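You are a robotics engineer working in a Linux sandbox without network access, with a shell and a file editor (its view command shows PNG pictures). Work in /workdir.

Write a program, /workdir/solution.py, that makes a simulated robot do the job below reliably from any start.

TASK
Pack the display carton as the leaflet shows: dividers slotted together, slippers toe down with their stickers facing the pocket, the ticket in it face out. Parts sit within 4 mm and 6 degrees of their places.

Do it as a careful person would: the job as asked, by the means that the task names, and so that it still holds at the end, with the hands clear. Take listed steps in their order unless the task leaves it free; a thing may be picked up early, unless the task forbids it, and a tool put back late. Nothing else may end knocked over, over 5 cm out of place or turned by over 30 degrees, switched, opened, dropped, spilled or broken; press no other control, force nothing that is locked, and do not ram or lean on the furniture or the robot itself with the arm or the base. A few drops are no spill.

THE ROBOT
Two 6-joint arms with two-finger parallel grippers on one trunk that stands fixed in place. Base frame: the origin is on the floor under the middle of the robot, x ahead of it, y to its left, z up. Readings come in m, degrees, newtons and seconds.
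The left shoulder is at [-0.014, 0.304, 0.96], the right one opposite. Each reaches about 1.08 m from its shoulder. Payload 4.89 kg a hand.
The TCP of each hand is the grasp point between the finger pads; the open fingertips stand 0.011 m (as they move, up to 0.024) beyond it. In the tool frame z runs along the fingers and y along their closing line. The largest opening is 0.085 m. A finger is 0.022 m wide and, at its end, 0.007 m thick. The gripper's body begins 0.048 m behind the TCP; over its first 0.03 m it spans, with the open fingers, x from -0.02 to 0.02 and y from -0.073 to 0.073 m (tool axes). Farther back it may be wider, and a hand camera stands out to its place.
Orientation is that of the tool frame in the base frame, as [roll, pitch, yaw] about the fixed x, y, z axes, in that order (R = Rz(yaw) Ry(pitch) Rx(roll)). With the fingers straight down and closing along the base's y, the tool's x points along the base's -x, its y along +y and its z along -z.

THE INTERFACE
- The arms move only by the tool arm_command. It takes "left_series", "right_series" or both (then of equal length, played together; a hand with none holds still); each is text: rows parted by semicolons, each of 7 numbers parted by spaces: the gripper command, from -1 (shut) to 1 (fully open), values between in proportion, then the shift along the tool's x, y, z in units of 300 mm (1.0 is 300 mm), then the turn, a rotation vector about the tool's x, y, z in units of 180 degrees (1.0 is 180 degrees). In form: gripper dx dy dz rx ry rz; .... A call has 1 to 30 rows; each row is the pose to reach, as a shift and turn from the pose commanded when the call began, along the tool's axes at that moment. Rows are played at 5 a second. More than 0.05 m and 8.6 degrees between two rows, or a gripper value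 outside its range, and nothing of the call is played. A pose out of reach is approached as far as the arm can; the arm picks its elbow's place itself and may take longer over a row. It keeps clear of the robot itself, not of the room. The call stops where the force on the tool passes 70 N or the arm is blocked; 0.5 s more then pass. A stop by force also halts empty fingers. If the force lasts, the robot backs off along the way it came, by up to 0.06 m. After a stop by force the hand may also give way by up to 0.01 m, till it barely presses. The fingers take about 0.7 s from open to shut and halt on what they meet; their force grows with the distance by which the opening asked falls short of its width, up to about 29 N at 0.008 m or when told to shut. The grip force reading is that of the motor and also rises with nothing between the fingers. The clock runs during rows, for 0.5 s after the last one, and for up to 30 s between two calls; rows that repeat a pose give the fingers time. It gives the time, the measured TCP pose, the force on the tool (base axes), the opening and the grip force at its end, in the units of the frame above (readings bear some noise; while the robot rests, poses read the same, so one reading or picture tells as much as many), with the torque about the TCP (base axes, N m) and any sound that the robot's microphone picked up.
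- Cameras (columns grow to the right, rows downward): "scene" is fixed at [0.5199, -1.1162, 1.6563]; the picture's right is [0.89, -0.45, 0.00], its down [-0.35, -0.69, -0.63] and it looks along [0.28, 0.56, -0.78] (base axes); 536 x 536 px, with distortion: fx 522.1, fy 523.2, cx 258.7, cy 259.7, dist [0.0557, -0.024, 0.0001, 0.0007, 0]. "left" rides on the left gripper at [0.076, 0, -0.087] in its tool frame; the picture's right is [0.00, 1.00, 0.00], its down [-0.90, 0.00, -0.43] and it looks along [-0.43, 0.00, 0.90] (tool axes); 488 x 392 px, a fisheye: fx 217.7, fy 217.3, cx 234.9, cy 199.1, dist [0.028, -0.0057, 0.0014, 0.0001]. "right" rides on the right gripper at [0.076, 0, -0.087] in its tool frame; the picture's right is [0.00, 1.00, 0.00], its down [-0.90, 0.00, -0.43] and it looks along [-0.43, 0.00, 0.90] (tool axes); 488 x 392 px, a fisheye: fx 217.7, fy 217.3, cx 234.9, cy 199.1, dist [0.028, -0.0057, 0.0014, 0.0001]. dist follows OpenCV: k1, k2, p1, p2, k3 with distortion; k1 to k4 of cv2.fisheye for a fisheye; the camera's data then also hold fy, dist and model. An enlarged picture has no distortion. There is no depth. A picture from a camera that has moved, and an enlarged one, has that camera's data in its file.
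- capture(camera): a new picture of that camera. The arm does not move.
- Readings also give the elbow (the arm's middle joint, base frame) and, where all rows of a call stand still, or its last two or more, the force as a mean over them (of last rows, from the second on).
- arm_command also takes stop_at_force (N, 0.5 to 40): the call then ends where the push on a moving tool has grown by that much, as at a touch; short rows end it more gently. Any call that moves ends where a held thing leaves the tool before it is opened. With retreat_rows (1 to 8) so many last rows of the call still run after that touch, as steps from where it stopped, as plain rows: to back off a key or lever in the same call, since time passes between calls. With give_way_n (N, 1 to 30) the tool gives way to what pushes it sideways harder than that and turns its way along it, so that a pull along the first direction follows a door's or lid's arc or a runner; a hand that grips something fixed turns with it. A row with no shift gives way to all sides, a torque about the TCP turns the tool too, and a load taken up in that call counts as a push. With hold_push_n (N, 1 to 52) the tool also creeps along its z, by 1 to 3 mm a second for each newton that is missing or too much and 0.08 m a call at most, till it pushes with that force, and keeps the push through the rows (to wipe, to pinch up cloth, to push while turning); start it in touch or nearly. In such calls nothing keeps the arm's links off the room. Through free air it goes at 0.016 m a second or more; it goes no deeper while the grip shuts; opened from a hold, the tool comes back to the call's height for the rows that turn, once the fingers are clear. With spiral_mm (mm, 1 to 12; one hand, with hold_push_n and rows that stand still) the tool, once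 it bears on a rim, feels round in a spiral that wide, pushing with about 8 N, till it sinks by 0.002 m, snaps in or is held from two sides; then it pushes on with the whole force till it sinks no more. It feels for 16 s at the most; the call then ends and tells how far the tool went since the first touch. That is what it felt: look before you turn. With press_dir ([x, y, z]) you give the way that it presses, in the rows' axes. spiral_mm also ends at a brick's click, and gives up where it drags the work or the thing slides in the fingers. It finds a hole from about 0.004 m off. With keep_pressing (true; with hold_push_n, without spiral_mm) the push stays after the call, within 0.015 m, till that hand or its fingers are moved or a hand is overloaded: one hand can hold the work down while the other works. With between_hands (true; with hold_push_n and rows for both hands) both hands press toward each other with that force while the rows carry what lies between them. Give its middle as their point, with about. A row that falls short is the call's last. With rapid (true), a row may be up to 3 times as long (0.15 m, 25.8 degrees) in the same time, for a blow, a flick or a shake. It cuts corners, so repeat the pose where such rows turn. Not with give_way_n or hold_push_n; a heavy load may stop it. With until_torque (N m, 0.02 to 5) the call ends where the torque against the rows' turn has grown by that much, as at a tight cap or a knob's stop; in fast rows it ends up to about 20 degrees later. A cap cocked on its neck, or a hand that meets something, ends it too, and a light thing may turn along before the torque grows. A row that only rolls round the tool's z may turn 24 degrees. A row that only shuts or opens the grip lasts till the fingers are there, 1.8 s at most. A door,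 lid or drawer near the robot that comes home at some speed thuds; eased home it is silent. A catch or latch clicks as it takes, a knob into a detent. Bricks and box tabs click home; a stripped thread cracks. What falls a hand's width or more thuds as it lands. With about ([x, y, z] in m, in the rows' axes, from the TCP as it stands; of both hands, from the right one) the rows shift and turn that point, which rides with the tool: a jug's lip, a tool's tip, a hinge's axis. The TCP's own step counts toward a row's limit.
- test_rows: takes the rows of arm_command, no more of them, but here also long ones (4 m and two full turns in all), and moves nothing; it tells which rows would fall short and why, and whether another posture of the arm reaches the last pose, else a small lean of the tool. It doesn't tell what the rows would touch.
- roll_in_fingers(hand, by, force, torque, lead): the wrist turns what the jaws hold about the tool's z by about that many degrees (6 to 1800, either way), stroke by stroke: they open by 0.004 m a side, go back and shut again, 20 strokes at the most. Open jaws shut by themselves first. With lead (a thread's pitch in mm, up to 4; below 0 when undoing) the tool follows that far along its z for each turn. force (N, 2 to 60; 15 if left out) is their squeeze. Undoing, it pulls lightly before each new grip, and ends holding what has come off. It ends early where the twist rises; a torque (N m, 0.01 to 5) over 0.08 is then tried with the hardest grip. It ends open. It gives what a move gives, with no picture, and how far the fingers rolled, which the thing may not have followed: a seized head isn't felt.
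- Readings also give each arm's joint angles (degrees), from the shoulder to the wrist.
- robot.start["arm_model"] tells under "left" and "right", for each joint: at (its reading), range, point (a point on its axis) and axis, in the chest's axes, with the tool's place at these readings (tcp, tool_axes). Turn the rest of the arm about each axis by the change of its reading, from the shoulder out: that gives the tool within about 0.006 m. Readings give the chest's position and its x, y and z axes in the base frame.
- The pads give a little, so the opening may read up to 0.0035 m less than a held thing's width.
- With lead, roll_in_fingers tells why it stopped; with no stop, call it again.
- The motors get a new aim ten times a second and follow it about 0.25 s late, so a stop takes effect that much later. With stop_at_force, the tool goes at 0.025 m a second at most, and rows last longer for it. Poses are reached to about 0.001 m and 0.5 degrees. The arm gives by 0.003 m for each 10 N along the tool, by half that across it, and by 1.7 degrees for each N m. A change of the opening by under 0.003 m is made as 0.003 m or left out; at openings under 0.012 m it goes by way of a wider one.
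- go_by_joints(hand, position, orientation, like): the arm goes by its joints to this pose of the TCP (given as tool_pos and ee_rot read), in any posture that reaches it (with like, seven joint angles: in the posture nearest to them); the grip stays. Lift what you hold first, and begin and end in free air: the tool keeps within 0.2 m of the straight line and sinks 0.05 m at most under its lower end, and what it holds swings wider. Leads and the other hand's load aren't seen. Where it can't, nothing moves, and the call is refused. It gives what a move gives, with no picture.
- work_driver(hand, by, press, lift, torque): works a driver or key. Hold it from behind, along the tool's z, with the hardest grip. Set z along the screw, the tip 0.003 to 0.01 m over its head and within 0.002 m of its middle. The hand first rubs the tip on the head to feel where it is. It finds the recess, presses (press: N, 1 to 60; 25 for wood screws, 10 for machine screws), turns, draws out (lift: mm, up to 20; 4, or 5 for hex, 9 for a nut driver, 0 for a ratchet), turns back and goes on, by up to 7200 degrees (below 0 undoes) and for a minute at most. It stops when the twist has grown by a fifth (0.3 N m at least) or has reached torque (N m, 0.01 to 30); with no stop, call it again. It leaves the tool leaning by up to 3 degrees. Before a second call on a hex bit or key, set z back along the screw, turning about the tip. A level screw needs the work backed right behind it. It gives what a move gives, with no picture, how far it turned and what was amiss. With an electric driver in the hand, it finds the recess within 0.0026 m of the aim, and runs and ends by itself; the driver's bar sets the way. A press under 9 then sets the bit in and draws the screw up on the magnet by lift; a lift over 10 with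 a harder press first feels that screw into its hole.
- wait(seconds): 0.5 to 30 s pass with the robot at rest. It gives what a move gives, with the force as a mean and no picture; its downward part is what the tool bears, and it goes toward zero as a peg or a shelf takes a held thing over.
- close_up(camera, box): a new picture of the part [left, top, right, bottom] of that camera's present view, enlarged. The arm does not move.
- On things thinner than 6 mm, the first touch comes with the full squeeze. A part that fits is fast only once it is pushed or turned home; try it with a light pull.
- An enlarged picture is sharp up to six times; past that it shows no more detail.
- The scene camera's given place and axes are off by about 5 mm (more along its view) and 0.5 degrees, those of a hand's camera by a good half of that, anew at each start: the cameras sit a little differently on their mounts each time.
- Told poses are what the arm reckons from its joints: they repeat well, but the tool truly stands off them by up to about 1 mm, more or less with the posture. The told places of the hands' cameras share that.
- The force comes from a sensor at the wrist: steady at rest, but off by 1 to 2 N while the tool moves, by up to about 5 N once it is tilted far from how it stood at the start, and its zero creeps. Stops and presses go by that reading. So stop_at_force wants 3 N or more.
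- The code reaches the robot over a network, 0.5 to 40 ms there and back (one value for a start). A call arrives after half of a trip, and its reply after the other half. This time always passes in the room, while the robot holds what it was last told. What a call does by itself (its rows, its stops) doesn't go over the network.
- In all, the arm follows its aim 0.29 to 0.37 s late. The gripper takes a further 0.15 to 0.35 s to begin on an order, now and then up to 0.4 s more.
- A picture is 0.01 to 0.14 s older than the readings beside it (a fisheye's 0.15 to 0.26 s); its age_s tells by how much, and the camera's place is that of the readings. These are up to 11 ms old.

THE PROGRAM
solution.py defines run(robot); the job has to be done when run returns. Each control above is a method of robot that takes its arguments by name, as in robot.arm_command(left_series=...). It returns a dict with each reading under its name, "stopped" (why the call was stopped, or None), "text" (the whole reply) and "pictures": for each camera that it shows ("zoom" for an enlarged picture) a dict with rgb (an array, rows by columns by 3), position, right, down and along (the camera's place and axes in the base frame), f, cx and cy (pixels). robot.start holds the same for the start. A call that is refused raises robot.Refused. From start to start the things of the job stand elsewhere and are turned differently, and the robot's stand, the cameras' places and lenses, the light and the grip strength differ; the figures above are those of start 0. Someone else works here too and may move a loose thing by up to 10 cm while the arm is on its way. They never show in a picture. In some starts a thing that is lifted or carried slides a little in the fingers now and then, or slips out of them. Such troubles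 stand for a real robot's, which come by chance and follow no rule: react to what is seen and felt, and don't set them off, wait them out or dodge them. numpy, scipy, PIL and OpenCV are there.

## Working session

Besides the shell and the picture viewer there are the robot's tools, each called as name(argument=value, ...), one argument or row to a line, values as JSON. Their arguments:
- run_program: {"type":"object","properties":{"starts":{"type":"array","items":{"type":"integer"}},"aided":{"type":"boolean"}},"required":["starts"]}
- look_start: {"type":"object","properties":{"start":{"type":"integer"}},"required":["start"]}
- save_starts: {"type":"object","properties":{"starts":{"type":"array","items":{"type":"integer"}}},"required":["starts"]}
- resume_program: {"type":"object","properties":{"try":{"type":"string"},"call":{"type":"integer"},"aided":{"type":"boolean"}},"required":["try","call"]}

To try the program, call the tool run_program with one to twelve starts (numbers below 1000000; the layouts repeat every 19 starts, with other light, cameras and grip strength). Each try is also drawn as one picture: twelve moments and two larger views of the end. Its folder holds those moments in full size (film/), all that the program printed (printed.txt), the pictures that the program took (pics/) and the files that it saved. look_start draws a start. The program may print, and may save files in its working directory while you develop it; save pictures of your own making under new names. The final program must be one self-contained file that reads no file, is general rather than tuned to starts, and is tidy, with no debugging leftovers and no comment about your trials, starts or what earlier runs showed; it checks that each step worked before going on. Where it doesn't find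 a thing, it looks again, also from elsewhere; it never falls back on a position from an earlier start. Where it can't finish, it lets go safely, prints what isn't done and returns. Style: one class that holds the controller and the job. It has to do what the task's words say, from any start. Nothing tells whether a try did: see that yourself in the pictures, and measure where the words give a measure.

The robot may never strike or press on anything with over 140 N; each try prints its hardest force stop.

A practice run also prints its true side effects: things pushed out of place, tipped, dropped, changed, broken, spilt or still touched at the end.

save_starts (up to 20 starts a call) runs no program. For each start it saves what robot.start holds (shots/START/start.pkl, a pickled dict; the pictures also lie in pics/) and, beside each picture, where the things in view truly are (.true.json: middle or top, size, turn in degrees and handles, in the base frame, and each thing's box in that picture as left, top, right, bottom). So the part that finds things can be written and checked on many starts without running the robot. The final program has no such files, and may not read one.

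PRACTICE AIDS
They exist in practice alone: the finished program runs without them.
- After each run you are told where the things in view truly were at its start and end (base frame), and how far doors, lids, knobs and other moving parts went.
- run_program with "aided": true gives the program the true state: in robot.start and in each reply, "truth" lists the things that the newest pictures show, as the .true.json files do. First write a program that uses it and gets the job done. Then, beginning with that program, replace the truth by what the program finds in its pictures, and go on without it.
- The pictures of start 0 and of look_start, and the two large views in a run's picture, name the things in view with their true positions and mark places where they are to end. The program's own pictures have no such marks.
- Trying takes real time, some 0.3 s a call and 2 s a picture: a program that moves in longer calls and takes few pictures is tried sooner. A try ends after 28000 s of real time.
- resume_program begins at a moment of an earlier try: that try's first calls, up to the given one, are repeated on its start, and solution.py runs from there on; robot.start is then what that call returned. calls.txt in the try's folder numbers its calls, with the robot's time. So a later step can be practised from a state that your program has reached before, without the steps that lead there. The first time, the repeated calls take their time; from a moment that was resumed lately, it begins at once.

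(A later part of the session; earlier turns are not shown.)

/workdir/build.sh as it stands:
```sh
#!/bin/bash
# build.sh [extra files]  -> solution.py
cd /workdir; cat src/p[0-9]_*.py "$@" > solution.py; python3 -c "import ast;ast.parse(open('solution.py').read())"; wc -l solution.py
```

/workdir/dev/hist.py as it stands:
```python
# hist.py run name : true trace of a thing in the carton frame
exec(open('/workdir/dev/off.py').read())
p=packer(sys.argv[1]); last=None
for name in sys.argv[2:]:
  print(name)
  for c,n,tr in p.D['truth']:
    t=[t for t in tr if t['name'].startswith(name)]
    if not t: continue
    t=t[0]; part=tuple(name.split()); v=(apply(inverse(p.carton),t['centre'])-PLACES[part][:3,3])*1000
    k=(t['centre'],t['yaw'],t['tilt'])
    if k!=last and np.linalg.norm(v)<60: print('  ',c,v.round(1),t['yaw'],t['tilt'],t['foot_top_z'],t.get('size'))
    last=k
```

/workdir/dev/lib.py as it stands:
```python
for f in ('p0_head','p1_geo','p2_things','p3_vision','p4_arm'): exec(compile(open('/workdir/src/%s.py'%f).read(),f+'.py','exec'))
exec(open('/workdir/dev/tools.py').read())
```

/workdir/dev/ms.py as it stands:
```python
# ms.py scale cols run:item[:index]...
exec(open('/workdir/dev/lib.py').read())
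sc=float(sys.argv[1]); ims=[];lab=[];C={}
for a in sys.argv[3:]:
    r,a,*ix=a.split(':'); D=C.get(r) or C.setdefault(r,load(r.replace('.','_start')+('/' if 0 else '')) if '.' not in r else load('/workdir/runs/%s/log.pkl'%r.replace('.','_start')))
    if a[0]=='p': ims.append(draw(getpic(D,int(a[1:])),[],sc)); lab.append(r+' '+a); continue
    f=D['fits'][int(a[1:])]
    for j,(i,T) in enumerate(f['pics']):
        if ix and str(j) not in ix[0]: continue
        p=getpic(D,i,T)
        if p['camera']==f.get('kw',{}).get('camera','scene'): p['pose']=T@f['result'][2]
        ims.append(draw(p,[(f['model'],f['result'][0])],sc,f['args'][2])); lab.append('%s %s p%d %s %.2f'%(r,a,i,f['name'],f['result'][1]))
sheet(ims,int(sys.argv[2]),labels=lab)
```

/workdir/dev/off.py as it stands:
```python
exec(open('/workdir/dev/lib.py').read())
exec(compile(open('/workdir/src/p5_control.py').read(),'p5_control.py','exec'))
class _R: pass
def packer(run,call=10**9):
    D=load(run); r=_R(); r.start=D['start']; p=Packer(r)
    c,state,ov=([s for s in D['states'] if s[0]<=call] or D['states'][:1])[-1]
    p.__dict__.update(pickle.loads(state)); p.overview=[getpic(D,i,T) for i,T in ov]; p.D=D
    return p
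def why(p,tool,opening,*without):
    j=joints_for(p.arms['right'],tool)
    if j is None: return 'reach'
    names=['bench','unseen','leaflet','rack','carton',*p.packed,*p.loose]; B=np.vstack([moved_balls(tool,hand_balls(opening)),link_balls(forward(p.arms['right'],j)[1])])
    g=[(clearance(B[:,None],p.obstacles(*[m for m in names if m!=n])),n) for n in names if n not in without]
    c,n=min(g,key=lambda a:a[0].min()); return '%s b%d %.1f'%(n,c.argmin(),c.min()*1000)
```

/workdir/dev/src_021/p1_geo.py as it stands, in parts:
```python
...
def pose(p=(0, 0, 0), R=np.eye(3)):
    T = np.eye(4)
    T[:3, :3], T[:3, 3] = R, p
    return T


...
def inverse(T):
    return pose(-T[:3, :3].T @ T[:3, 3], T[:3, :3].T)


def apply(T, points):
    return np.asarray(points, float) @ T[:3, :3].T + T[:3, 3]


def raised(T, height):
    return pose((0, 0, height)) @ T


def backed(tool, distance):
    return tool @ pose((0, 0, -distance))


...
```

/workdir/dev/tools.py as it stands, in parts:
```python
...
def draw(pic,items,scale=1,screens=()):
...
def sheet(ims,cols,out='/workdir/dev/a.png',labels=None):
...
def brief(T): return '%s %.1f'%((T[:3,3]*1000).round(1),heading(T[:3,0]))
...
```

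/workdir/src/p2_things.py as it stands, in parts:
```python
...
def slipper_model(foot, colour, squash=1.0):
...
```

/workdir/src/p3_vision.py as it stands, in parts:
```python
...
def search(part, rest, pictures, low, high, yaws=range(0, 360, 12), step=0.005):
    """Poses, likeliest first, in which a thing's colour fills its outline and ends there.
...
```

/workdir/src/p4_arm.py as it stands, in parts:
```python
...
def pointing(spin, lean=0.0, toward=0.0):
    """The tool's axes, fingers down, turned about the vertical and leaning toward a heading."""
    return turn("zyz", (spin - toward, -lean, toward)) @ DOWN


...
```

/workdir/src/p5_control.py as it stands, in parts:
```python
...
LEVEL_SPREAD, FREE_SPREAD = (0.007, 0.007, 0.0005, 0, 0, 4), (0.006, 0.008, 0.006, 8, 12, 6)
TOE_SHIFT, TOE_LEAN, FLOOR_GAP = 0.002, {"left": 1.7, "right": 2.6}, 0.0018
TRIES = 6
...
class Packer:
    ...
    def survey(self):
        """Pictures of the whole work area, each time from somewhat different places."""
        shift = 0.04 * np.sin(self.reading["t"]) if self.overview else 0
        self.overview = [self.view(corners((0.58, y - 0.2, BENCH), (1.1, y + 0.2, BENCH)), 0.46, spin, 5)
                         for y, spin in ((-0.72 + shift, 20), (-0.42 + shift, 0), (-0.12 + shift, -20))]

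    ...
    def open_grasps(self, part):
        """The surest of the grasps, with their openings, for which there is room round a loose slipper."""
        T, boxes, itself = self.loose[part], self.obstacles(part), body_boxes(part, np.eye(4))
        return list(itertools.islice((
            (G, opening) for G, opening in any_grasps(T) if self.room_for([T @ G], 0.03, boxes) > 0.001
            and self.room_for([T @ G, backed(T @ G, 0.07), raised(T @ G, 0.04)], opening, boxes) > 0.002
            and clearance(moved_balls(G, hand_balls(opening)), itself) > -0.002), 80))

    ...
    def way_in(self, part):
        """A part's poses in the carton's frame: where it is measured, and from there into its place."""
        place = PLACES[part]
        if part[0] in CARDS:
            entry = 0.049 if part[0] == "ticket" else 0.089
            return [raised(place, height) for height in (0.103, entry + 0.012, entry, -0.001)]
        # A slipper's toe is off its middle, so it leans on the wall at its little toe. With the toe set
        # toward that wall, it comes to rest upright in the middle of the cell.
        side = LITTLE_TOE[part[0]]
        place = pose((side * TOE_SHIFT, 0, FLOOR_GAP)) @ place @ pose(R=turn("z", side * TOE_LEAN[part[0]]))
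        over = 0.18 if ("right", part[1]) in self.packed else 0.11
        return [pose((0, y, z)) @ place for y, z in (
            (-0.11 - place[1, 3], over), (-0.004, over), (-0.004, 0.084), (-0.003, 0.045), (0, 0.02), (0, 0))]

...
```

```bash
cd /workdir && cat > dev/pl.py <<'E'
# pl.py run : all measurements per slipper: x(toward little toe)/lean(toward big toe)/twist
import re,sys,glob,numpy as np
for d in sorted(glob.glob('/workdir/runs/%s*/out.txt'%sys.argv[1])):
    S={}
    for l in open(d):
        m=re.search(r"PLACED \('(left|right)', '(\w+)'\) \[(.*)\]",l)
        if m: v=np.array(m[3].split(),float); s=1 if m[1]=='left' else -1; S.setdefault(m[1][0].upper()+m[2][0],[]).append('%.1f/%.1f/%.0f'%(s*v[0],-s*v[4],v[5]))
    print(d.split('/')[-2],' | '.join(k+' '+' '.join(v[:1]+v[-1:]) for k,v in S.items()))
E
python3 dev/pl.py 025; grep -n "pack_part ('right', 'green" -A300 runs/025_start7/out.txt | grep -v "find_slip\|sits_well\|PLACED\|follow_c" | sed "s/  */ /g;s/'//g;s/cam.*\] \[/[/;s/^[0-9]*.//" | grep "fit\|open\|close" | head -24 | cut -c1-100;  python3 dev/ms.py 0.6 4 025.7:f308 025.7:f309 025.7:f310 025.7:f311:2
```

```text
025_start7 Lg 1.1/1.6/-1 1.8/0.9/-1 | Lb 1.7/1.4/-2 2.9/-0.9/-1 | Lp 1.8/0.9/-2 3.4/-1.5/-1 | Ly 1.7/0.5/-2 2.5/-0.4/-2 | Ry 1.5/1.4/-1 1.4/0.7/-1 | Rp 1.7/1.0/-0 1.9/0.7/-1 | Rb 1.3/2.1/-0 0.6/1.3/-1 | Rg 2.2/0.6/-2 1.7/0.2/-1
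 529 c273 open_grasps (right, green)
 534 c275 fit 252 see_again q 0.96 [-0.8 -0.6 0.8 0. 0. 0.1] [82]
 534 c275 close_on (right, green) 0.004 0.066
 541 c278 SETBACK in close_on (right, green) it did not come up
 560 c289 fit 254 find_cards q 0.19 [ 0. 0.8 0. 0. 0. -0.3] [86, 87]
 560 c289 fit 255 find_cards q 0.38 [ 0.2 3.5 0.3 0. 0. -0.4] [86, 87]
 560 c289 fit 256 find_cards q 0.38 [-3.8 -0.8 0. 0. 0. -0.5] [86, 87]
 560 c289 fit 257 <lambda> q 0.22 [ 0. 0. 0. 0. 0. -0.] [86, 87]
 560 c289 fit 258 <lambda> q 0.44 [0. 0. 0. 0. 0. 0.] [86, 87]
 560 c289 fit 259 <lambda> q 0.22 [0. 0. 0. 0. 0. 0.] [86, 87]
 560 c289 fit 260 find_cards q 0.16 [-0. -0.8 -0. 0. 0. -0.2] [86, 87]
 560 c289 fit 261 find_cards q 0.25 [ 6.2 0. -0. 0. 0. -0.3] [86, 87]
 560 c289 fit 262 find_cards q 0.34 [-0.3 -3.5 0.1 0. 0. -0.2] [86, 87]
 560 c289 fit 263 find_cards q 0.43 [ 6. -2.8 0.2 0. 0. -0.2] [86, 87]
 560 c289 fit 264 find_cards q 0.79 [ 0.2 -0.2 0.4 0. 0. -0.3] [86, 87]
 560 c289 fit 265 find_cards q 0.30 [ 0. 1.2 0.2 0. 0. -0.2] [86, 87]
 579 c297 fit 280 find_fallen q 0.37 [ 0.8 -5.3 0.3 2.7 -2.9 -2.7] [88, 89, 90, 91]
 579 c297 fit 281 find_fallen q 0.34 [-13.2 -3.3 -3.4 -5.5 2.7 12.6] [88, 89, 90, 91]
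 579 c297 fit 282 find_fallen q 0.33 [ -6.6 8.9 -3.7 0.2 -21.8 1. ] [88, 89, 90, 91]
 579 c297 fit 283 find_fallen q 0.29 [ 1. -17.5 -1.6 0.9 -7.2 -3.1] [88, 89, 90, 91]
 579 c297 fit 284 find_fallen q 0.28 [ 0.3 -15. 2.3 1.4 -8.6 -12.1] [88, 89, 90, 91]
 579 c297 fit 285 find_fallen q 0.28 [ -3.7 -12.4 3.9 2.1 -11.9 -11.3] [88, 89, 90, 91]
 579 c297 fit 286 find_fallen q 0.34 [-2.4 0.3 0.5 9.2 12.3 -4.3] [88, 89, 90, 91]
 579 c297 fit 287 find_fallen q 0.36 [ 1.9 -13.7 4.9 12.8 -2. -3.3] [88, 89, 90, 91]
```

View /workdir/dev/a.png

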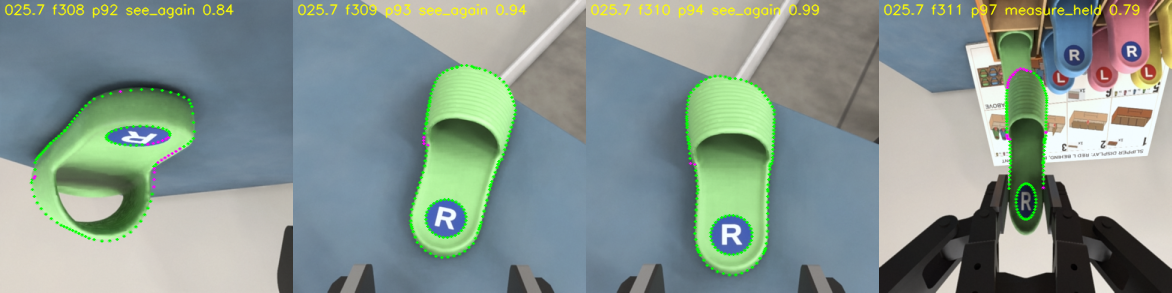

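```bash
cd /workdir && python3 dev/hist.py 025_start7 "left pink" "left blue" | cut -c1-32; grep "PLACED ('left', 'pink\|pack_part\|release" runs/025_start7/out.txt | sed "s/  */ /g;s/'//g" | sed -n 12,34p | tr '\n' ';'; python3 - <<'E'
exec(open('/workdir/dev/off.py').read())
p=packer('025'); last=None
for c,n,tr in p.D['truth']:
    t=sorted([(tuple(t['centre'][:2]),t['yaw']) for t in tr if t['name']=='short divider'])
    if len(t)==3 and t!=last and c>70: print(c,[(round(apply(inverse(p.carton),(*a,0))[0]*1000,1),b) for a,b in t]); last=t
E
```

```text
left pink
   153 [ 0.7 -0.7  1.4] 82.0 90 
   154 [-0.3 -0.8  0.4] 82.0 90 
   156 [ 0.8 -1.7 -0.6] 82.0 90 
   157 [-0.3 -0.8  0.4] 82.0 90 
   187 [-0.2 -1.8  0.4] 82.0 90 
   191 [ 0.8 -1.7  0.4] 82.0 90 
   224 [ 0.8 -1.7 -0.6] 82.0 90 
   268 [ 1.8 -1.6 -0.6] 83.0 90 
left blue
   120 [-0.   0.1  1.4] 81.0 91 
   121 [-0.9 -1.   0.4] 81.0 90 
   122 [-1.   0.   0.4] 81.0 90 
   123 [-0.9 -1.   0.4] 81.0 90 
   124 [-0.9 -1.   0.4] 82.0 90 
   125 [-0.9 -1.   0.4] 81.0 90 
   154 [ 0.1 -0.9  0.4] 82.0 90 
   190 [ 0.1 -0.9 -0.6] 82.0 90 
   226 [ 1.1 -0.8 -0.6] 82.0 90 
   331 [ 1.1 -0.8 -0.6] 83.0 90 
 211 c108 pack_part (left, blue); 240 c120 release 0.058; 252 c129 pack_part (left, pink); 270 c136 release 0.085; 303 c153 release 0.058; 315 c162 PLACED (left, pink) [ 1.8 -0.4 -0.3 -0.2 -0.9 -1.6] ; 315 c162 pack_part (left, yellow); 334 c169 release 0.085; 367 c186 release 0.058; 381 c199 PLACED (left, pink) [ 1.9 -0.5 -0.5 -0.3 -0.4 -1.2] ; 381 c199 pack_part (right, yellow); 408 c211 pack_part (right, yellow); 439 c223 release 0.058; 451 c232 pack_part (right, pink); 480 c244 release 0.058; 491 c253 pack_part (right, blue); 518 c264 release 0.058; 529 c273 pack_part (right, green); 560 c289 pack_part (right, green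); 602 c304 release 0.085; 643 c326 release 0.058; 655 c335 cpu pack_part 13; 658 c339 PLACED (left, pink) [ 3.4 -0.7 -0.5 -0.2 1.3 -0.6] ;71 [(np.float64(67.5), -5.0), (np.float64(-1.7), -5.0), (np.float64(-71.1), -5.0)]
154 [(np.float64(67.5), -6.0), (np.float64(-1.7), -5.0), (np.float64(-71.1), -5.0)]
158 [(np.float64(67.5), -6.0), (np.float64(-1.7), -6.0), (np.float64(-71.1), -5.0)]
191 [(np.float64(67.5), -6.0), (np.float64(-1.7), -6.0), (np.float64(-70.1), -6.0)]
247 [(np.float64(68.4), -6.0), (np.float64(-1.7), -6.0), (np.float64(-70.1), -6.0)]
268 [(np.float64(68.4), -6.0), (np.float64(-0.7), -6.0), (np.float64(-70.1), -6.0)]
269 [(np.float64(68.4), -6.0), (np.float64(-1.7), -6.0), (np.float64(-70.1), -6.0)]
330 [(np.float64(67.4), -6.0), (np.float64(-1.7), -6.0), (np.float64(-70.1), -6.0)]
```

```bash
cd /workdir && cat > dev/t.py <<'E'
exec(open('/workdir/dev/off.py').read())
p=packer('025_start7',273); part=('right','green'); T=p.loose[part]; print(brief(T))
for G,o in p.open_grasps(part)[:6]: print(G[:3,2],G[:3,1],G[:3,3]*1000,(T@G)[2,0].round(2))
for lean in (36,42,48,58):
  for toward in (-60,-50,-40,-30):
    o=[]
    for spin in (0,180):
        tool=backed(pose(apply(T,(0,-.045,-.012)),pointing(toward+spin,lean,toward)),0.006); o.append(why(p,tool,0.06,part)+'/'+why(p,raised(tool,.04),0.06,part)[:5])
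    print(lean,toward,o)
p=packer('025_start7',340)
sheet([draw(q,[(slipper_model(*part),p.D['fits'][308]['result'][0])],.6) for q in p.overview],3)
E
python3 dev/t.py
```

```text
[1061.4 -790.1  765.9] -159.4
[-0.37  0.45 -0.81] [-0.77 -0.64  0.  ] [  5.6  -51.81   0.14] -0.59
[-0.47  0.57 -0.67] [-0.77 -0.64  0.  ] [  7.08 -53.61  -1.96] -0.74
36 -60 ['reach/reach', 'reach/reach']
36 -50 ['reach/reach', 'reach/reach']
36 -40 ['reach/reach', 'reach/reach']
36 -30 ['bench b2 -1.1/bench', 'reach/reach']
42 -60 ['reach/reach', 'reach/reach']
42 -50 ['reach/reach', 'reach/reach']
42 -40 ['bench b2 -1.1/leafl', 'bench b0 -1.1/leafl']
42 -30 ['bench b2 -1.1/bench', 'reach/reach']
48 -60 ['reach/reach', 'reach/reach']
48 -50 ['carton b29 -34.2/carto', 'carton b29 -34.1/carto']
48 -40 ['carton b29 -20.5/carto', 'carton b29 -20.4/carto']
48 -30 ['bench b20 -1.0/carto', 'reach/reach']
58 -60 ['reach/reach', 'reach/reach']
58 -50 ['carton b29 -64.2/carto', 'carton b29 -64.1/carto']
58 -40 ['carton b29 -37.0/carto', 'carton b29 -37.0/carto']
58 -30 ['bench b20 -25.0/carto', 'reach/reach']
```

View /workdir/dev/a.png

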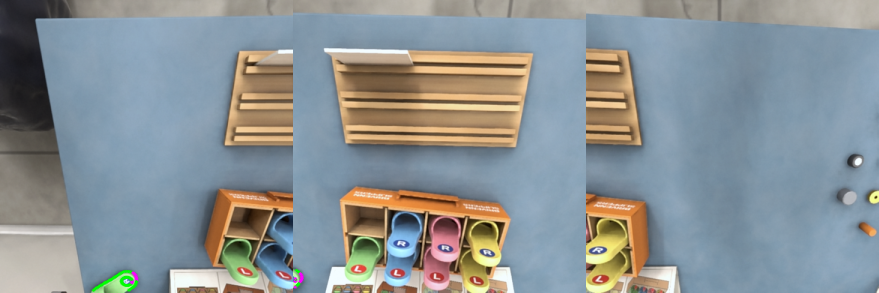

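```bash
cd /workdir && sed -i 's/(1.1, y + 0.2, BENCH)), 0.46, spin, 5)/(1.19, y + 0.2, BENCH)), 0.47, spin, 10)/' src/p5_control.py && sed -i 's/TOE_SHIFT, TOE_LEAN, FLOOR_GAP = 0.002, {"left": 1.7, "right": 2.6}, 0.0018/TOE_SHIFT, TOE_LEAN, FLOOR_GAP = {"left": 0.0022, "right": 0.0012}, {"left": 2.0, "right": 2.7}, 0.0018/; s/side \* TOE_SHIFT,/side * TOE_SHIFT[part[0]],/' src/p5_control.py && ./build.sh dev/debug.py
```

```text
1432 solution.py
```

run_program(
  starts=[10,11,12,13,14,15,16,17,18],
  aided=true,
)

```text
start 10: the program ran to its end; ended at 965 s after 505 calls; force stops 0; side effects: none; picture: runs/026_start10/film.png
truly, at the start (base frame, m): display carton middle [0.876, -0.428, 0.782], turned -82.0 degrees; long divider middle [0.738, -0.42, 0.786], turned -90.0 degrees; size ticket middle [0.648, -0.497, 0.789], turned -90.0 degrees; short divider middle [0.693, -0.343, 0.786], turned -90.0 degrees; short divider middle [0.693, -0.497, 0.786], turned -90.0 degrees; short divider middle [0.648, -0.343, 0.786], turned -90.0 degrees; left yellow toddler slipper middle [0.985, -0.04, 0.766], turned -142.0 degrees; right yellow toddler slipper middle [0.684, -0.655, 0.766], turned -84.0 degrees; left pink toddler slipper middle [0.741, -0.79, 0.766], turned -178.0 degrees; right pink toddler slipper middle [0.918, -0.207, 0.766], turned -83.0 degrees; left blue toddler slipper middle [0.896, -0.639, 0.766], turned -88.0 degrees; right blue toddler slipper middle [0.701, -0.209, 0.766], turned -98.0 degrees; left green toddler slipper middle [0.808, -0.07, 0.766], turned 128.0 degrees; right green toddler slipper middle [1.006, -0.783, 0.766], turned -16.0 degrees; hinge pin middle [0.68, 0.16, 0.757], turned -90.0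 degrees; cartridge fuse middle [0.675, 0.234, 0.759], turned -90.0 degrees
truly, at the end (base frame, m): display carton middle [0.879, -0.428, 0.782], turned -81.0 degrees; long divider middle [0.883, -0.427, 0.782], turned -81.0 degrees; size ticket middle [0.817, -0.436, 0.801], turned -82.0 degrees; short divider middle [0.883, -0.427, 0.782], turned 8.0 degrees; short divider middle [0.873, -0.359, 0.782], turned 8.0 degrees; short divider middle [0.892, -0.495, 0.782], turned 8.0 degrees; left yellow toddler slipper middle [0.896, -0.324, 0.819], turned 97.0 degrees; right yellow toddler slipper middle [0.837, -0.327, 0.819], turned 99.0 degrees; left pink toddler slipper middle [0.905, -0.391, 0.82], turned 98.0 degrees; right pink toddler slipper middle [0.847, -0.396, 0.82], turned 99.0 degrees; left blue toddler slipper middle [0.916, -0.46, 0.819], turned 97.0 degrees; right blue toddler slipper middle [0.857, -0.462, 0.819], turned 97.0 degrees; left green toddler slipper middle [0.925, -0.527, 0.819], turned 97.0 degrees; right green toddler slipper middle [0.867, -0.53, 0.819], turned 94.0 degrees; insulating bar middle [0.74, 0.49, 0.765], turned -90.0 degrees
left green: it is not where it was
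right pink: it did not come up
right green: the arm did not arrive (stopped in row 7 (right hand): the held thing left the tool; the commanded pose is now the measured one)
right pink: the fingers met something on their way in
The carton is packed.

start 11: the program ran to its end; ended at 836 s after 428 calls; force stops 2, the hardest at 79 N; side effects: display long is still touched; display cross1 is still touched; display pink left is still touched; display pink right is still touched; display blue right is still touched; picture: runs/026_start11/film.png
truly, at the start (base frame, m): display carton middle [0.949, -0.376, 0.782], turned -94.0 degrees; long divider middle [0.788, -0.42, 0.786], turned -90.0 degrees; size ticket middle [0.698, -0.497, 0.789], turned -90.0 degrees; short divider middle [0.743, -0.343, 0.786], turned -90.0 degrees; short divider middle [0.743, -0.497, 0.786], turned -90.0 degrees; short divider middle [0.698, -0.343, 0.786], turned -90.0 degrees; left yellow toddler slipper middle [0.965, -0.006, 0.766], turned 38.0 degrees; right yellow toddler slipper middle [0.77, -0.648, 0.766], turned -98.0 degrees; left pink toddler slipper middle [0.749, -0.79, 0.766], turned -111.0 degrees; right pink toddler slipper middle [0.933, -0.148, 0.766], turned 76.0 degrees; left blue toddler slipper middle [0.949, -0.602, 0.766], turned -111.0 degrees; right blue toddler slipper middle [0.741, -0.147, 0.766], turned -88.0 degrees; left green toddler slipper middle [0.785, 0.002, 0.766], turned 48.0 degrees; right green toddler slipper middle [0.896, -0.79, 0.766], turned -4.0 degrees; hinge pin middle [0.729, 0.16, 0.757], turned -90.0 degrees; cartridge fuse middle [0.725, 0.234, 0.759], turned -90.0 degrees
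truly, at the end (base frame, m): display carton middle [0.843, -0.213, 0.782], turned -62.0 degrees; long divider middle [0.847, -0.211, 0.782], turned -62.0 degrees; size ticket middle [0.698, -0.497, 0.789], turned -90.0 degrees; short divider middle [0.846, -0.211, 0.782], turned 28.0 degrees; short divider middle [0.814, -0.149, 0.782], turned 28.0 degrees; short divider middle [0.879, -0.272, 0.782], turned 28.0 degrees; left yellow toddler slipper middle [0.822, -0.106, 0.822], turned 118.0 degrees; right yellow toddler slipper middle [0.772, -0.128, 0.82], turned 120.0 degrees; left pink toddler slipper middle [0.846, -0.177, 0.85], turned -20.0 degrees; right pink toddler slipper middle [0.797, -0.187, 0.814], turned 114.0 degrees; left blue toddler slipper middle [0.891, -0.233, 0.817], turned 119.0 degrees; right blue toddler slipper middle [0.842, -0.264, 0.815], turned 115.0 degrees; left green toddler slipper middle [0.924, -0.292, 0.818], turned 118.0 degrees; right green toddler slipper middle [0.872, -0.318, 0.82], turned 118.0 degrees; timer knob middle [0.82, 0.12, 0.749], turned -90.0 degrees; fuse cap middle [0.885, 0.12, 0.754], turned -90.0 degrees
right pink: the fingers met something on their way in
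right pink: the fingers met something on their way in
right pink: the carton is not where it was
right pink: the arm did not arrive (stopped in row 20 (right hand): the force on the tool passed its limit at 79 N (the readings are from after the stop); the commanded pose is now the measured one)
right pink: the arm did not arrive (stopped in row 8 (right hand): the force on the tool passed its limit at 77 N (the readings are from after the stop); the commanded pose is now the measured one)
ticket card: the arm did not arrive (None)
ticket card: the arm did not arrive (None)
ticket card: the arm did not arrive (None)
ticket card: the arm did not arrive (None)
ticket card: the arm did not arrive (None)
ticket card: the arm did not arrive (None)
the arm did not arrive (None)
the arm did not arrive (None)
the arm did not arrive (None)
The right hand could not be drawn back.
Not packed: right pink, ticket card

start 12: the program ran to its end; ended at 616 s after 330 calls; force stops 0; side effects: none; picture: runs/026_start12/film.png
truly, at the start (base frame, m): display carton middle [0.913, -0.453, 0.782], turned -88.0 degrees; long divider middle [0.738, -0.47, 0.786], turned -90.0 degrees; size ticket middle [0.648, -0.547, 0.789], turned -90.0 degrees; short divider middle [0.693, -0.393, 0.786], turned -90.0 degrees; short divider middle [0.693, -0.547, 0.786], turned -90.0 degrees; short divider middle [0.648, -0.393, 0.786], turned -90.0 degrees; left yellow toddler slipper middle [0.933, -0.046, 0.766], turned 27.0 degrees; right yellow toddler slipper middle [0.712, -0.698, 0.766], turned -82.0 degrees; left pink toddler slipper middle [0.681, -0.828, 0.766], turned 48.0 degrees; right pink toddler slipper middle [0.898, -0.257, 0.766], turned 88.0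 degrees; left blue toddler slipper middle [0.903, -0.678, 0.766], turned -64.0 degrees; right blue toddler slipper middle [0.691, -0.262, 0.766], turned 78.0 degrees; left green toddler slipper middle [0.786, -0.116, 0.766], turned -22.0 degrees; right green toddler slipper middle [0.903, -0.865, 0.766], turned -20.0 degrees; hinge pin middle [0.679, 0.11, 0.757], turned -90.0 degrees; cartridge fuse middle [0.675, 0.184, 0.759], turned -90.0 degrees
truly, at the end (base frame, m): display carton middle [0.914, -0.453, 0.782], turned -88.0 degrees; long divider middle [0.918, -0.452, 0.782], turned -88.0 degrees; size ticket middle [0.851, -0.454, 0.801], turned -88.0 degrees; short divider middle [0.918, -0.452, 0.782], turned 1.0 degrees; short divider middle [0.916, -0.383, 0.782], turned 1.0 degrees; short divider middle [0.921, -0.521, 0.782], turned 1.0 degrees; left yellow toddler slipper middle [0.942, -0.35, 0.819], turned 90.0 degrees; right yellow toddler slipper middle [0.883, -0.347, 0.819], turned 90.0 degrees; left pink toddler slipper middle [0.944, -0.419, 0.82], turned 91.0 degrees; right pink toddler slipper middle [0.887, -0.416, 0.82], turned 90.0 degrees; left blue toddler slipper middle [0.947, -0.489, 0.819], turned 90.0 degrees; right blue toddler slipper middle [0.888, -0.486, 0.82], turned 90.0 degrees; left green toddler slipper middle [0.95, -0.556, 0.82], turned 90.0 degrees; right green toddler slipper middle [0.891, -0.553, 0.819], turned 89.0 degrees; insulating bar middle [0.74, 0.44, 0.765], turned -90.0 degrees
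right yellow: it is not where it was
The carton is packed.

start 13: the program ran to its end; ended at 1036 s after 499 calls; force stops 0; side effects: display green left is still touched; picture: runs/026_start13/film.png
truly, at the start (base frame, m): display carton middle [0.878, -0.404, 0.782], turned -103.0 degrees; long divider middle [0.738, -0.42, 0.786], turned -90.0 degrees; size ticket middle [0.648, -0.497, 0.789], turned -90.0 degrees; short divider middle [0.693, -0.343, 0.786], turned -90.0 degrees; short divider middle [0.693, -0.497, 0.786], turned -90.0 degrees; short divider middle [0.648, -0.343, 0.786], turned -90.0 degrees; left yellow toddler slipper middle [1.053, -0.093, 0.766], turned 102.0 degrees; right yellow toddler slipper middle [0.697, -0.628, 0.766], turned -87.0 degrees; left pink toddler slipper middle [0.69, -0.738, 0.766], turned -84.0 degrees; right pink toddler slipper middle [0.901, -0.191, 0.766], turned -91.0 degrees; left blue toddler slipper middle [0.886, -0.628, 0.766], turned -99.0 degrees; right blue toddler slipper middle [0.726, -0.187, 0.766], turned -86.0 degrees; left green toddler slipper middle [0.766, -0.101, 0.766], turned 92.0 degrees; right green toddler slipper middle [0.92, -0.762, 0.766], turned -68.0 degrees; hinge pin middle [0.679, 0.16, 0.757], turned -90.0 degrees; cartridge fuse middle [0.675, 0.234, 0.759], turned -90.0 degrees
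truly, at the end (base frame, m): display carton middle [0.922, -0.421, 0.782], turned -88.0 degrees; long divider middle [0.926, -0.421, 0.782], turned -88.0 degrees; size ticket middle [0.648, -0.497, 0.789], turned -90.0 degrees; short divider middle [0.927, -0.421, 0.782], turned 2.0 degrees; short divider middle [0.923, -0.352, 0.782], turned 2.0 degrees; short divider middle [0.929, -0.49, 0.782], turned 2.0 degrees; left yellow toddler slipper middle [0.95, -0.32, 0.819], turned 94.0 degrees; right yellow toddler slipper middle [0.892, -0.314, 0.819], turned 92.0 degrees; left pink toddler slipper middle [0.954, -0.39, 0.819], turned 92.0 degrees; right pink toddler slipper middle [0.896, -0.387, 0.82], turned 95.0 degrees; left blue toddler slipper middle [0.955, -0.459, 0.819], turned 92.0 degrees; right blue toddler slipper middle [0.898, -0.457, 0.82], turned 97.0 degrees; left green toddler slipper middle [0.759, -0.49, 0.943], turned 83.0 degrees; right green toddler slipper middle [0.898, -0.52, 0.82], turned 90.0 degrees; leaflet middle [1.103, -0.416, 0.873], turned -87.0 degrees; insulating bar middle [0.74, 0.49, 0.765], turned -90.0 degrees
left green: the carton is not where it was
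left blue: there is no way to grip it
left pink: there is no way to grip it
left green: there is no way to grip it
left green: there is no way to grip it
left blue: there is no way to grip it
left blue: there is no way to grip it
left pink: there is no way to grip it
left pink: there is no way to grip it
left green: there is no way to grip it
left green: there is no way to grip it
left blue: there is no way to grip it
left blue: there is no way to grip it
left pink: there is no way to grip it
left pink: there is no way to grip it
right yellow: there is no way to grip it
right yellow: there is no way to grip it
right yellow: there is no way to grip it
right blue: there is no way to grip it
right green: there is no way to grip it
right yellow: there is no way to grip it
right yellow: there is no way to grip it
right blue: there is no way to grip it
right blue: there is no way to grip it
right green: there is no way to grip it
right green: there is no way to grip it
ticket card: there is no way to grip it
ticket card: there is no way to grip it
ticket card: there is no way to grip it
ticket card: there is no way to grip it
ticket card: there is no way to grip it
ticket card: there is no way to grip it
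there is no way to grip it
there is no way to grip it
there is no way to grip it
The right hand could not be drawn back.
Not packed: left green, left blue, left pink, right yellow, right blue, right green, ticket card

start 14: the program ran to its end; ended at 928 s after 490 calls; force stops 0; side effects: none; picture: runs/026_start14/film.png
truly, at the start (base frame, m): display carton middle [0.883, -0.429, 0.782], turned -83.0 degrees; long divider middle [0.738, -0.42, 0.786], turned -90.0 degrees; size ticket middle [0.648, -0.497, 0.789], turned -90.0 degrees; short divider middle [0.693, -0.343, 0.786], turned -90.0 degrees; short divider middle [0.693, -0.497, 0.786], turned -90.0 degrees; short divider middle [0.648, -0.343, 0.786], turned -90.0 degrees; left yellow toddler slipper middle [0.859, -0.022, 0.766], turned 12.0 degrees; right yellow toddler slipper middle [0.645, -0.654, 0.766], turned -115.0 degrees; left pink toddler slipper middle [0.703, -0.788, 0.766], turned 68.0 degrees; right pink toddler slipper middle [0.883, -0.214, 0.766], turned -86.0 degrees; left blue toddler slipper middle [0.854, -0.644, 0.766], turned -93.0 degrees; right blue toddler slipper middle [0.697, -0.201, 0.766], turned -90.0 degrees; left green toddler slipper middle [0.681, -0.051, 0.766], turned -175.0 degrees; right green toddler slipper middle [0.935, -0.769, 0.766], turned -117.0 degrees; hinge pin middle [0.679, 0.16, 0.757], turned -90.0 degrees; cartridge fuse middle [0.675, 0.234, 0.759], turned -90.0 degrees
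truly, at the end (base frame, m): display carton middle [0.884, -0.429, 0.782], turned -83.0 degrees; long divider middle [0.888, -0.429, 0.782], turned -84.0 degrees; size ticket middle [0.822, -0.437, 0.801], turned -83.0 degrees; short divider middle [0.889, -0.428, 0.782], turned 6.0 degrees; short divider middle [0.881, -0.36, 0.782], turned 6.0 degrees; short divider middle [0.896, -0.497, 0.782], turned 6.0 degrees; left yellow toddler slipper middle [0.906, -0.328, 0.82], turned 96.0 degrees; right yellow toddler slipper middle [0.846, -0.328, 0.82], turned 97.0 degrees; left pink toddler slipper middle [0.911, -0.394, 0.819], turned 97.0 degrees; right pink toddler slipper middle [0.853, -0.395, 0.819], turned 96.0 degrees; left blue toddler slipper middle [0.919, -0.463, 0.819], turned 96.0 degrees; right blue toddler slipper middle [0.861, -0.465, 0.82], turned 97.0 degrees; left green toddler slipper middle [0.928, -0.532, 0.819], turned 97.0 degrees; right green toddler slipper middle [0.87, -0.533, 0.82], turned 96.0 degrees; insulating bar middle [0.74, 0.49, 0.765], turned -90.0 degrees
left yellow: the fingers met something on their way in
left yellow: the fingers met something on their way in
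left yellow: the fingers met something on their way in
left yellow: it is not found
left yellow: there is no way to grip it
left pink: the fingers met something on their way in
Not packed: left yellow

start 15: the program ran to its end; ended at 592 s after 307 calls; force stops 0; side effects: none; picture: runs/026_start15/film.png
truly, at the start (base frame, m): display carton middle [0.906, -0.431, 0.782], turned -96.0 degrees; long divider middle [0.738, -0.42, 0.786], turned -90.0 degrees; size ticket middle [0.648, -0.497, 0.789], turned -90.0 degrees; short divider middle [0.693, -0.343, 0.786], turned -90.0 degrees; short divider middle [0.693, -0.497, 0.786], turned -90.0 degrees; short divider middle [0.648, -0.343, 0.786], turned -90.0 degrees; left yellow toddler slipper middle [0.905, -0.037, 0.766], turned -90.0 degrees; right yellow toddler slipper middle [0.707, -0.627, 0.766], turned -77.0 degrees; left pink toddler slipper middle [0.669, -0.794, 0.766], turned 62.0 degrees; right pink toddler slipper middle [0.909, -0.212, 0.766], turned -97.0 degrees; left blue toddler slipper middle [0.894, -0.667, 0.766], turned 110.0 degrees; right blue toddler slipper middle [0.694, -0.219, 0.766], turned -86.0 degrees; left green toddler slipper middle [0.719, -0.058, 0.766], turned -110.0 degrees; right green toddler slipper middle [0.886, -0.798, 0.766], turned -102.0 degrees; hinge pin middle [0.679, 0.16, 0.757], turned -90.0 degrees; timer knob middle [0.77, 0.12, 0.749], turned -90.0 degrees
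truly, at the end (base frame, m): display carton middle [0.907, -0.431, 0.782], turned -96.0 degrees; long divider middle [0.911, -0.431, 0.782], turned -96.0 degrees; size ticket middle [0.845, -0.423, 0.801], turned -96.0 degrees; short divider middle [0.911, -0.431, 0.782], turned -7.0 degrees; short divider middle [0.919, -0.362, 0.782], turned -7.0 degrees; short divider middle [0.904, -0.5, 0.782], turned -7.0 degrees; left yellow toddler slipper middle [0.95, -0.333, 0.82], turned 81.0 degrees; right yellow toddler slipper middle [0.895, -0.322, 0.819], turned 81.0 degrees; left pink toddler slipper middle [0.942, -0.401, 0.82], turned 80.0 degrees; right pink toddler slipper middle [0.885, -0.39, 0.819], turned 80.0 degrees; left blue toddler slipper middle [0.934, -0.47, 0.82], turned 82.0 degrees; right blue toddler slipper middle [0.878, -0.459, 0.819], turned 81.0 degrees; left green toddler slipper middle [0.928, -0.537, 0.82], turned 81.0 degrees; right green toddler slipper middle [0.869, -0.53, 0.82], turned 86.0 degrees; insulating bar middle [0.74, 0.49, 0.765], turned -90.0 degrees
The carton is packed.

start 16: the program ran to its end; ended at 770 s after 437 calls; force stops 0; side effects: none; picture: runs/026_start16/film.png
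truly, at the start (base frame, m): display carton middle [0.894, -0.441, 0.782], turned -83.0 degrees; long divider middle [0.738, -0.42, 0.786], turned -90.0 degrees; size ticket middle [0.648, -0.497, 0.789], turned -90.0 degrees; short divider middle [0.693, -0.343, 0.786], turned -90.0 degrees; short divider middle [0.693, -0.497, 0.786], turned -90.0 degrees; short divider middle [0.648, -0.343, 0.786], turned -90.0 degrees; left yellow toddler slipper middle [0.911, 0.032, 0.766], turned -110.0 degrees; right yellow toddler slipper middle [0.696, -0.638, 0.766], turned -87.0 degrees; left pink toddler slipper middle [0.732, -0.779, 0.766], turned 153.0 degrees; right pink toddler slipper middle [0.893, -0.16, 0.766], turned 91.0 degrees; left blue toddler slipper middle [0.911, -0.657, 0.766], turned -83.0 degrees; right blue toddler slipper middle [0.693, -0.184, 0.766], turned -93.0 degrees; left green toddler slipper middle [0.728, -0.052, 0.766], turned -11.0 degrees; right green toddler slipper middle [0.965, -0.774, 0.766], turned -91.0 degrees; hinge pin middle [0.679, 0.16, 0.757], turned -90.0 degrees; cartridge fuse middle [0.675, 0.234, 0.759], turned -90.0 degrees
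truly, at the end (base frame, m): display carton middle [0.896, -0.439, 0.782], turned -83.0 degrees; long divider middle [0.9, -0.439, 0.782], turned -83.0 degrees; size ticket middle [0.834, -0.448, 0.801], turned -83.0 degrees; short divider middle [0.9, -0.439, 0.782], turned 7.0 degrees; short divider middle [0.892, -0.371, 0.782], turned 7.0 degrees; short divider middle [0.91, -0.507, 0.782], turned 7.0 degrees; left yellow toddler slipper middle [0.914, -0.335, 0.82], turned 97.0 degrees; right yellow toddler slipper middle [0.858, -0.336, 0.819], turned 94.0 degrees; left pink toddler slipper middle [0.923, -0.404, 0.819], turned 95.0 degrees; right pink toddler slipper middle [0.868, -0.408, 0.82], turned 97.0 degrees; left blue toddler slipper middle [0.933, -0.473, 0.819], turned 97.0 degrees; right blue toddler slipper middle [0.875, -0.476, 0.82], turned 98.0 degrees; left green toddler slipper middle [0.94, -0.541, 0.819], turned 98.0 degrees; right green toddler slipper middle [0.883, -0.544, 0.82], turned 98.0 degrees; insulating bar middle [0.74, 0.49, 0.765], turned -90.0 degrees
the carton is not found
left blue: the arm did not arrive (stopped in row 6 (right hand): the held thing left the tool; the commanded pose is now the measured one)
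right green: the arm did not arrive (stopped in row 7 (right hand): the held thing left the tool; the commanded pose is now the measured one)
right green: it is not where it was
The carton is packed.

start 17: the program ran to its end; ended at 909 s after 484 calls; force stops 0; side effects: none; picture: runs/026_start17/film.png
truly, at the start (base frame, m): display carton middle [0.863, -0.386, 0.782], turned -98.0 degrees; long divider middle [0.738, -0.37, 0.786], turned -90.0 degrees; size ticket middle [0.648, -0.447, 0.789], turned -90.0 degrees; short divider middle [0.693, -0.293, 0.786], turned -90.0 degrees; short divider middle [0.693, -0.447, 0.786], turned -90.0 degrees; short divider middle [0.648, -0.293, 0.786], turned -90.0 degrees; left yellow toddler slipper middle [1.005, -0.02, 0.766], turned 132.0 degrees; right yellow toddler slipper middle [0.712, -0.61, 0.766], turned -100.0 degrees; left pink toddler slipper middle [0.724, -0.747, 0.766], turned -48.0 degrees; right pink toddler slipper middle [0.901, -0.154, 0.766], turned -91.0 degrees; left blue toddler slipper middle [0.904, -0.598, 0.766], turned -91.0 degrees; right blue toddler slipper middle [0.693, -0.166, 0.766], turned -97.0 degrees; left green toddler slipper middle [0.745, 0.035, 0.766], turned 158.0 degrees; right green toddler slipper middle [0.982, -0.72, 0.766], turned -50.0 degrees; hinge pin middle [0.679, 0.21, 0.757], turned -90.0 degrees; timer knob middle [0.77, 0.17, 0.749], turned -90.0 degrees
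truly, at the end (base frame, m): display carton middle [0.859, -0.389, 0.782], turned -99.0 degrees; long divider middle [0.863, -0.39, 0.782], turned -99.0 degrees; size ticket middle [0.796, -0.379, 0.801], turned -99.0 degrees; short divider middle [0.864, -0.39, 0.782], turned -10.0 degrees; short divider middle [0.874, -0.321, 0.782], turned -10.0 degrees; short divider middle [0.852, -0.458, 0.782], turned -10.0 degrees; left yellow toddler slipper middle [0.907, -0.295, 0.819], turned 80.0 degrees; right yellow toddler slipper middle [0.849, -0.282, 0.82], turned 86.0 degrees; left pink toddler slipper middle [0.896, -0.363, 0.82], turned 84.0 degrees; right pink toddler slipper middle [0.838, -0.35, 0.82], turned 85.0 degrees; left blue toddler slipper middle [0.884, -0.432, 0.819], turned 85.0 degrees; right blue toddler slipper middle [0.828, -0.417, 0.82], turned 81.0 degrees; left green toddler slipper middle [0.874, -0.5, 0.819], turned 81.0 degrees; right green toddler slipper middle [0.816, -0.486, 0.82], turned 87.0 degrees; insulating bar middle [0.74, 0.54, 0.765], turned -90.0 degrees
left yellow: it is not where it was
ticket card: the fingers did not get hold of it
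ticket card: it is not found
ticket card: it is not found
ticket card: it is not found
ticket card: it is not found
Not packed: ticket card

start 18: the program ran to its end; ended at 1489 s after 814 calls; force stops 0; side effects: display blue left is still touched; picture: runs/026_start18/film.png
truly, at the start (base frame, m): display carton middle [0.895, -0.44, 0.782], turned -91.0 degrees; long divider middle [0.738, -0.47, 0.786], turned -90.0 degrees; size ticket middle [0.648, -0.547, 0.789], turned -90.0 degrees; short divider middle [0.693, -0.393, 0.786], turned -90.0 degrees; short divider middle [0.693, -0.547, 0.786], turned -90.0 degrees; short divider middle [0.648, -0.393, 0.786], turned -90.0 degrees; left yellow toddler slipper middle [0.962, -0.091, 0.766], turned 74.0 degrees; right yellow toddler slipper middle [0.723, -0.695, 0.766], turned -93.0 degrees; left pink toddler slipper middle [0.634, -0.832, 0.766], turned -130.0 degrees; right pink toddler slipper middle [0.884, -0.215, 0.766], turned -107.0 degrees; left blue toddler slipper middle [0.952, -0.73, 0.766], turned -114.0 degrees; right blue toddler slipper middle [0.708, -0.26, 0.766], turned -81.0 degrees; left green toddler slipper middle [0.704, -0.114, 0.766], turned 15.0 degrees; right green toddler slipper middle [0.801, -0.825, 0.766], turned 178.0 degrees; hinge pin middle [0.679, 0.11, 0.757], turned -90.0 degrees; cartridge fuse middle [0.675, 0.184, 0.759], turned -90.0 degrees
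truly, at the end (base frame, m): display carton middle [0.953, -0.437, 0.782], turned -84.0 degrees; long divider middle [0.957, -0.437, 0.782], turned -84.0 degrees; size ticket middle [0.648, -0.547, 0.789], turned -90.0 degrees; short divider middle [0.957, -0.437, 0.782], turned 6.0 degrees; short divider middle [0.949, -0.368, 0.782], turned 6.0 degrees; short divider middle [0.964, -0.505, 0.782], turned 6.0 degrees; left yellow toddler slipper middle [0.974, -0.333, 0.82], turned 96.0 degrees; right yellow toddler slipper middle [0.915, -0.333, 0.819], turned 96.0 degrees; left pink toddler slipper middle [0.982, -0.403, 0.819], turned 96.0 degrees; right pink toddler slipper middle [0.923, -0.401, 0.819], turned 98.0 degrees; left blue toddler slipper middle [0.792, -0.474, 0.95], turned 94.0 degrees; right blue toddler slipper middle [0.933, -0.472, 0.822], turned 96.0 degrees; left green toddler slipper middle [0.995, -0.542, 0.819], turned 98.0 degrees; right green toddler slipper middle [0.938, -0.537, 0.819], turned 96.0 degrees; leaflet middle [1.113, -0.396, 0.873], turned -84.0 degrees; insulating bar middle [0.74, 0.44, 0.765], turned -90.0 degrees
long divider: it did not come up
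left blue: the carton is not where it was
right yellow: there is no way to grip it
right blue: there is no way to grip it
right yellow: there is no way to grip it
right yellow: there is no way to grip it
right pink: there is no way to grip it
right pink: there is no way to grip it
right blue: there is no way to grip it
right blue: there is no way to grip it
right yellow: there is no way to grip it
right yellow: there is no way to grip it
right pink: there is no way to grip it
right pink: there is no way to grip it
right blue: there is no way to grip it
right blue: there is no way to grip it
ticket card: there is no way to grip it
ticket card: there is no way to grip it
ticket card: there is no way to grip it
ticket card: there is no way to grip it
ticket card: there is no way to grip it
ticket card: there is no way to grip it
there is no way to grip it
there is no way to grip it
there is no way to grip it
The right hand could not be drawn back.
Not packed: left green, left blue, right yellow, right pink, right blue, ticket card
```

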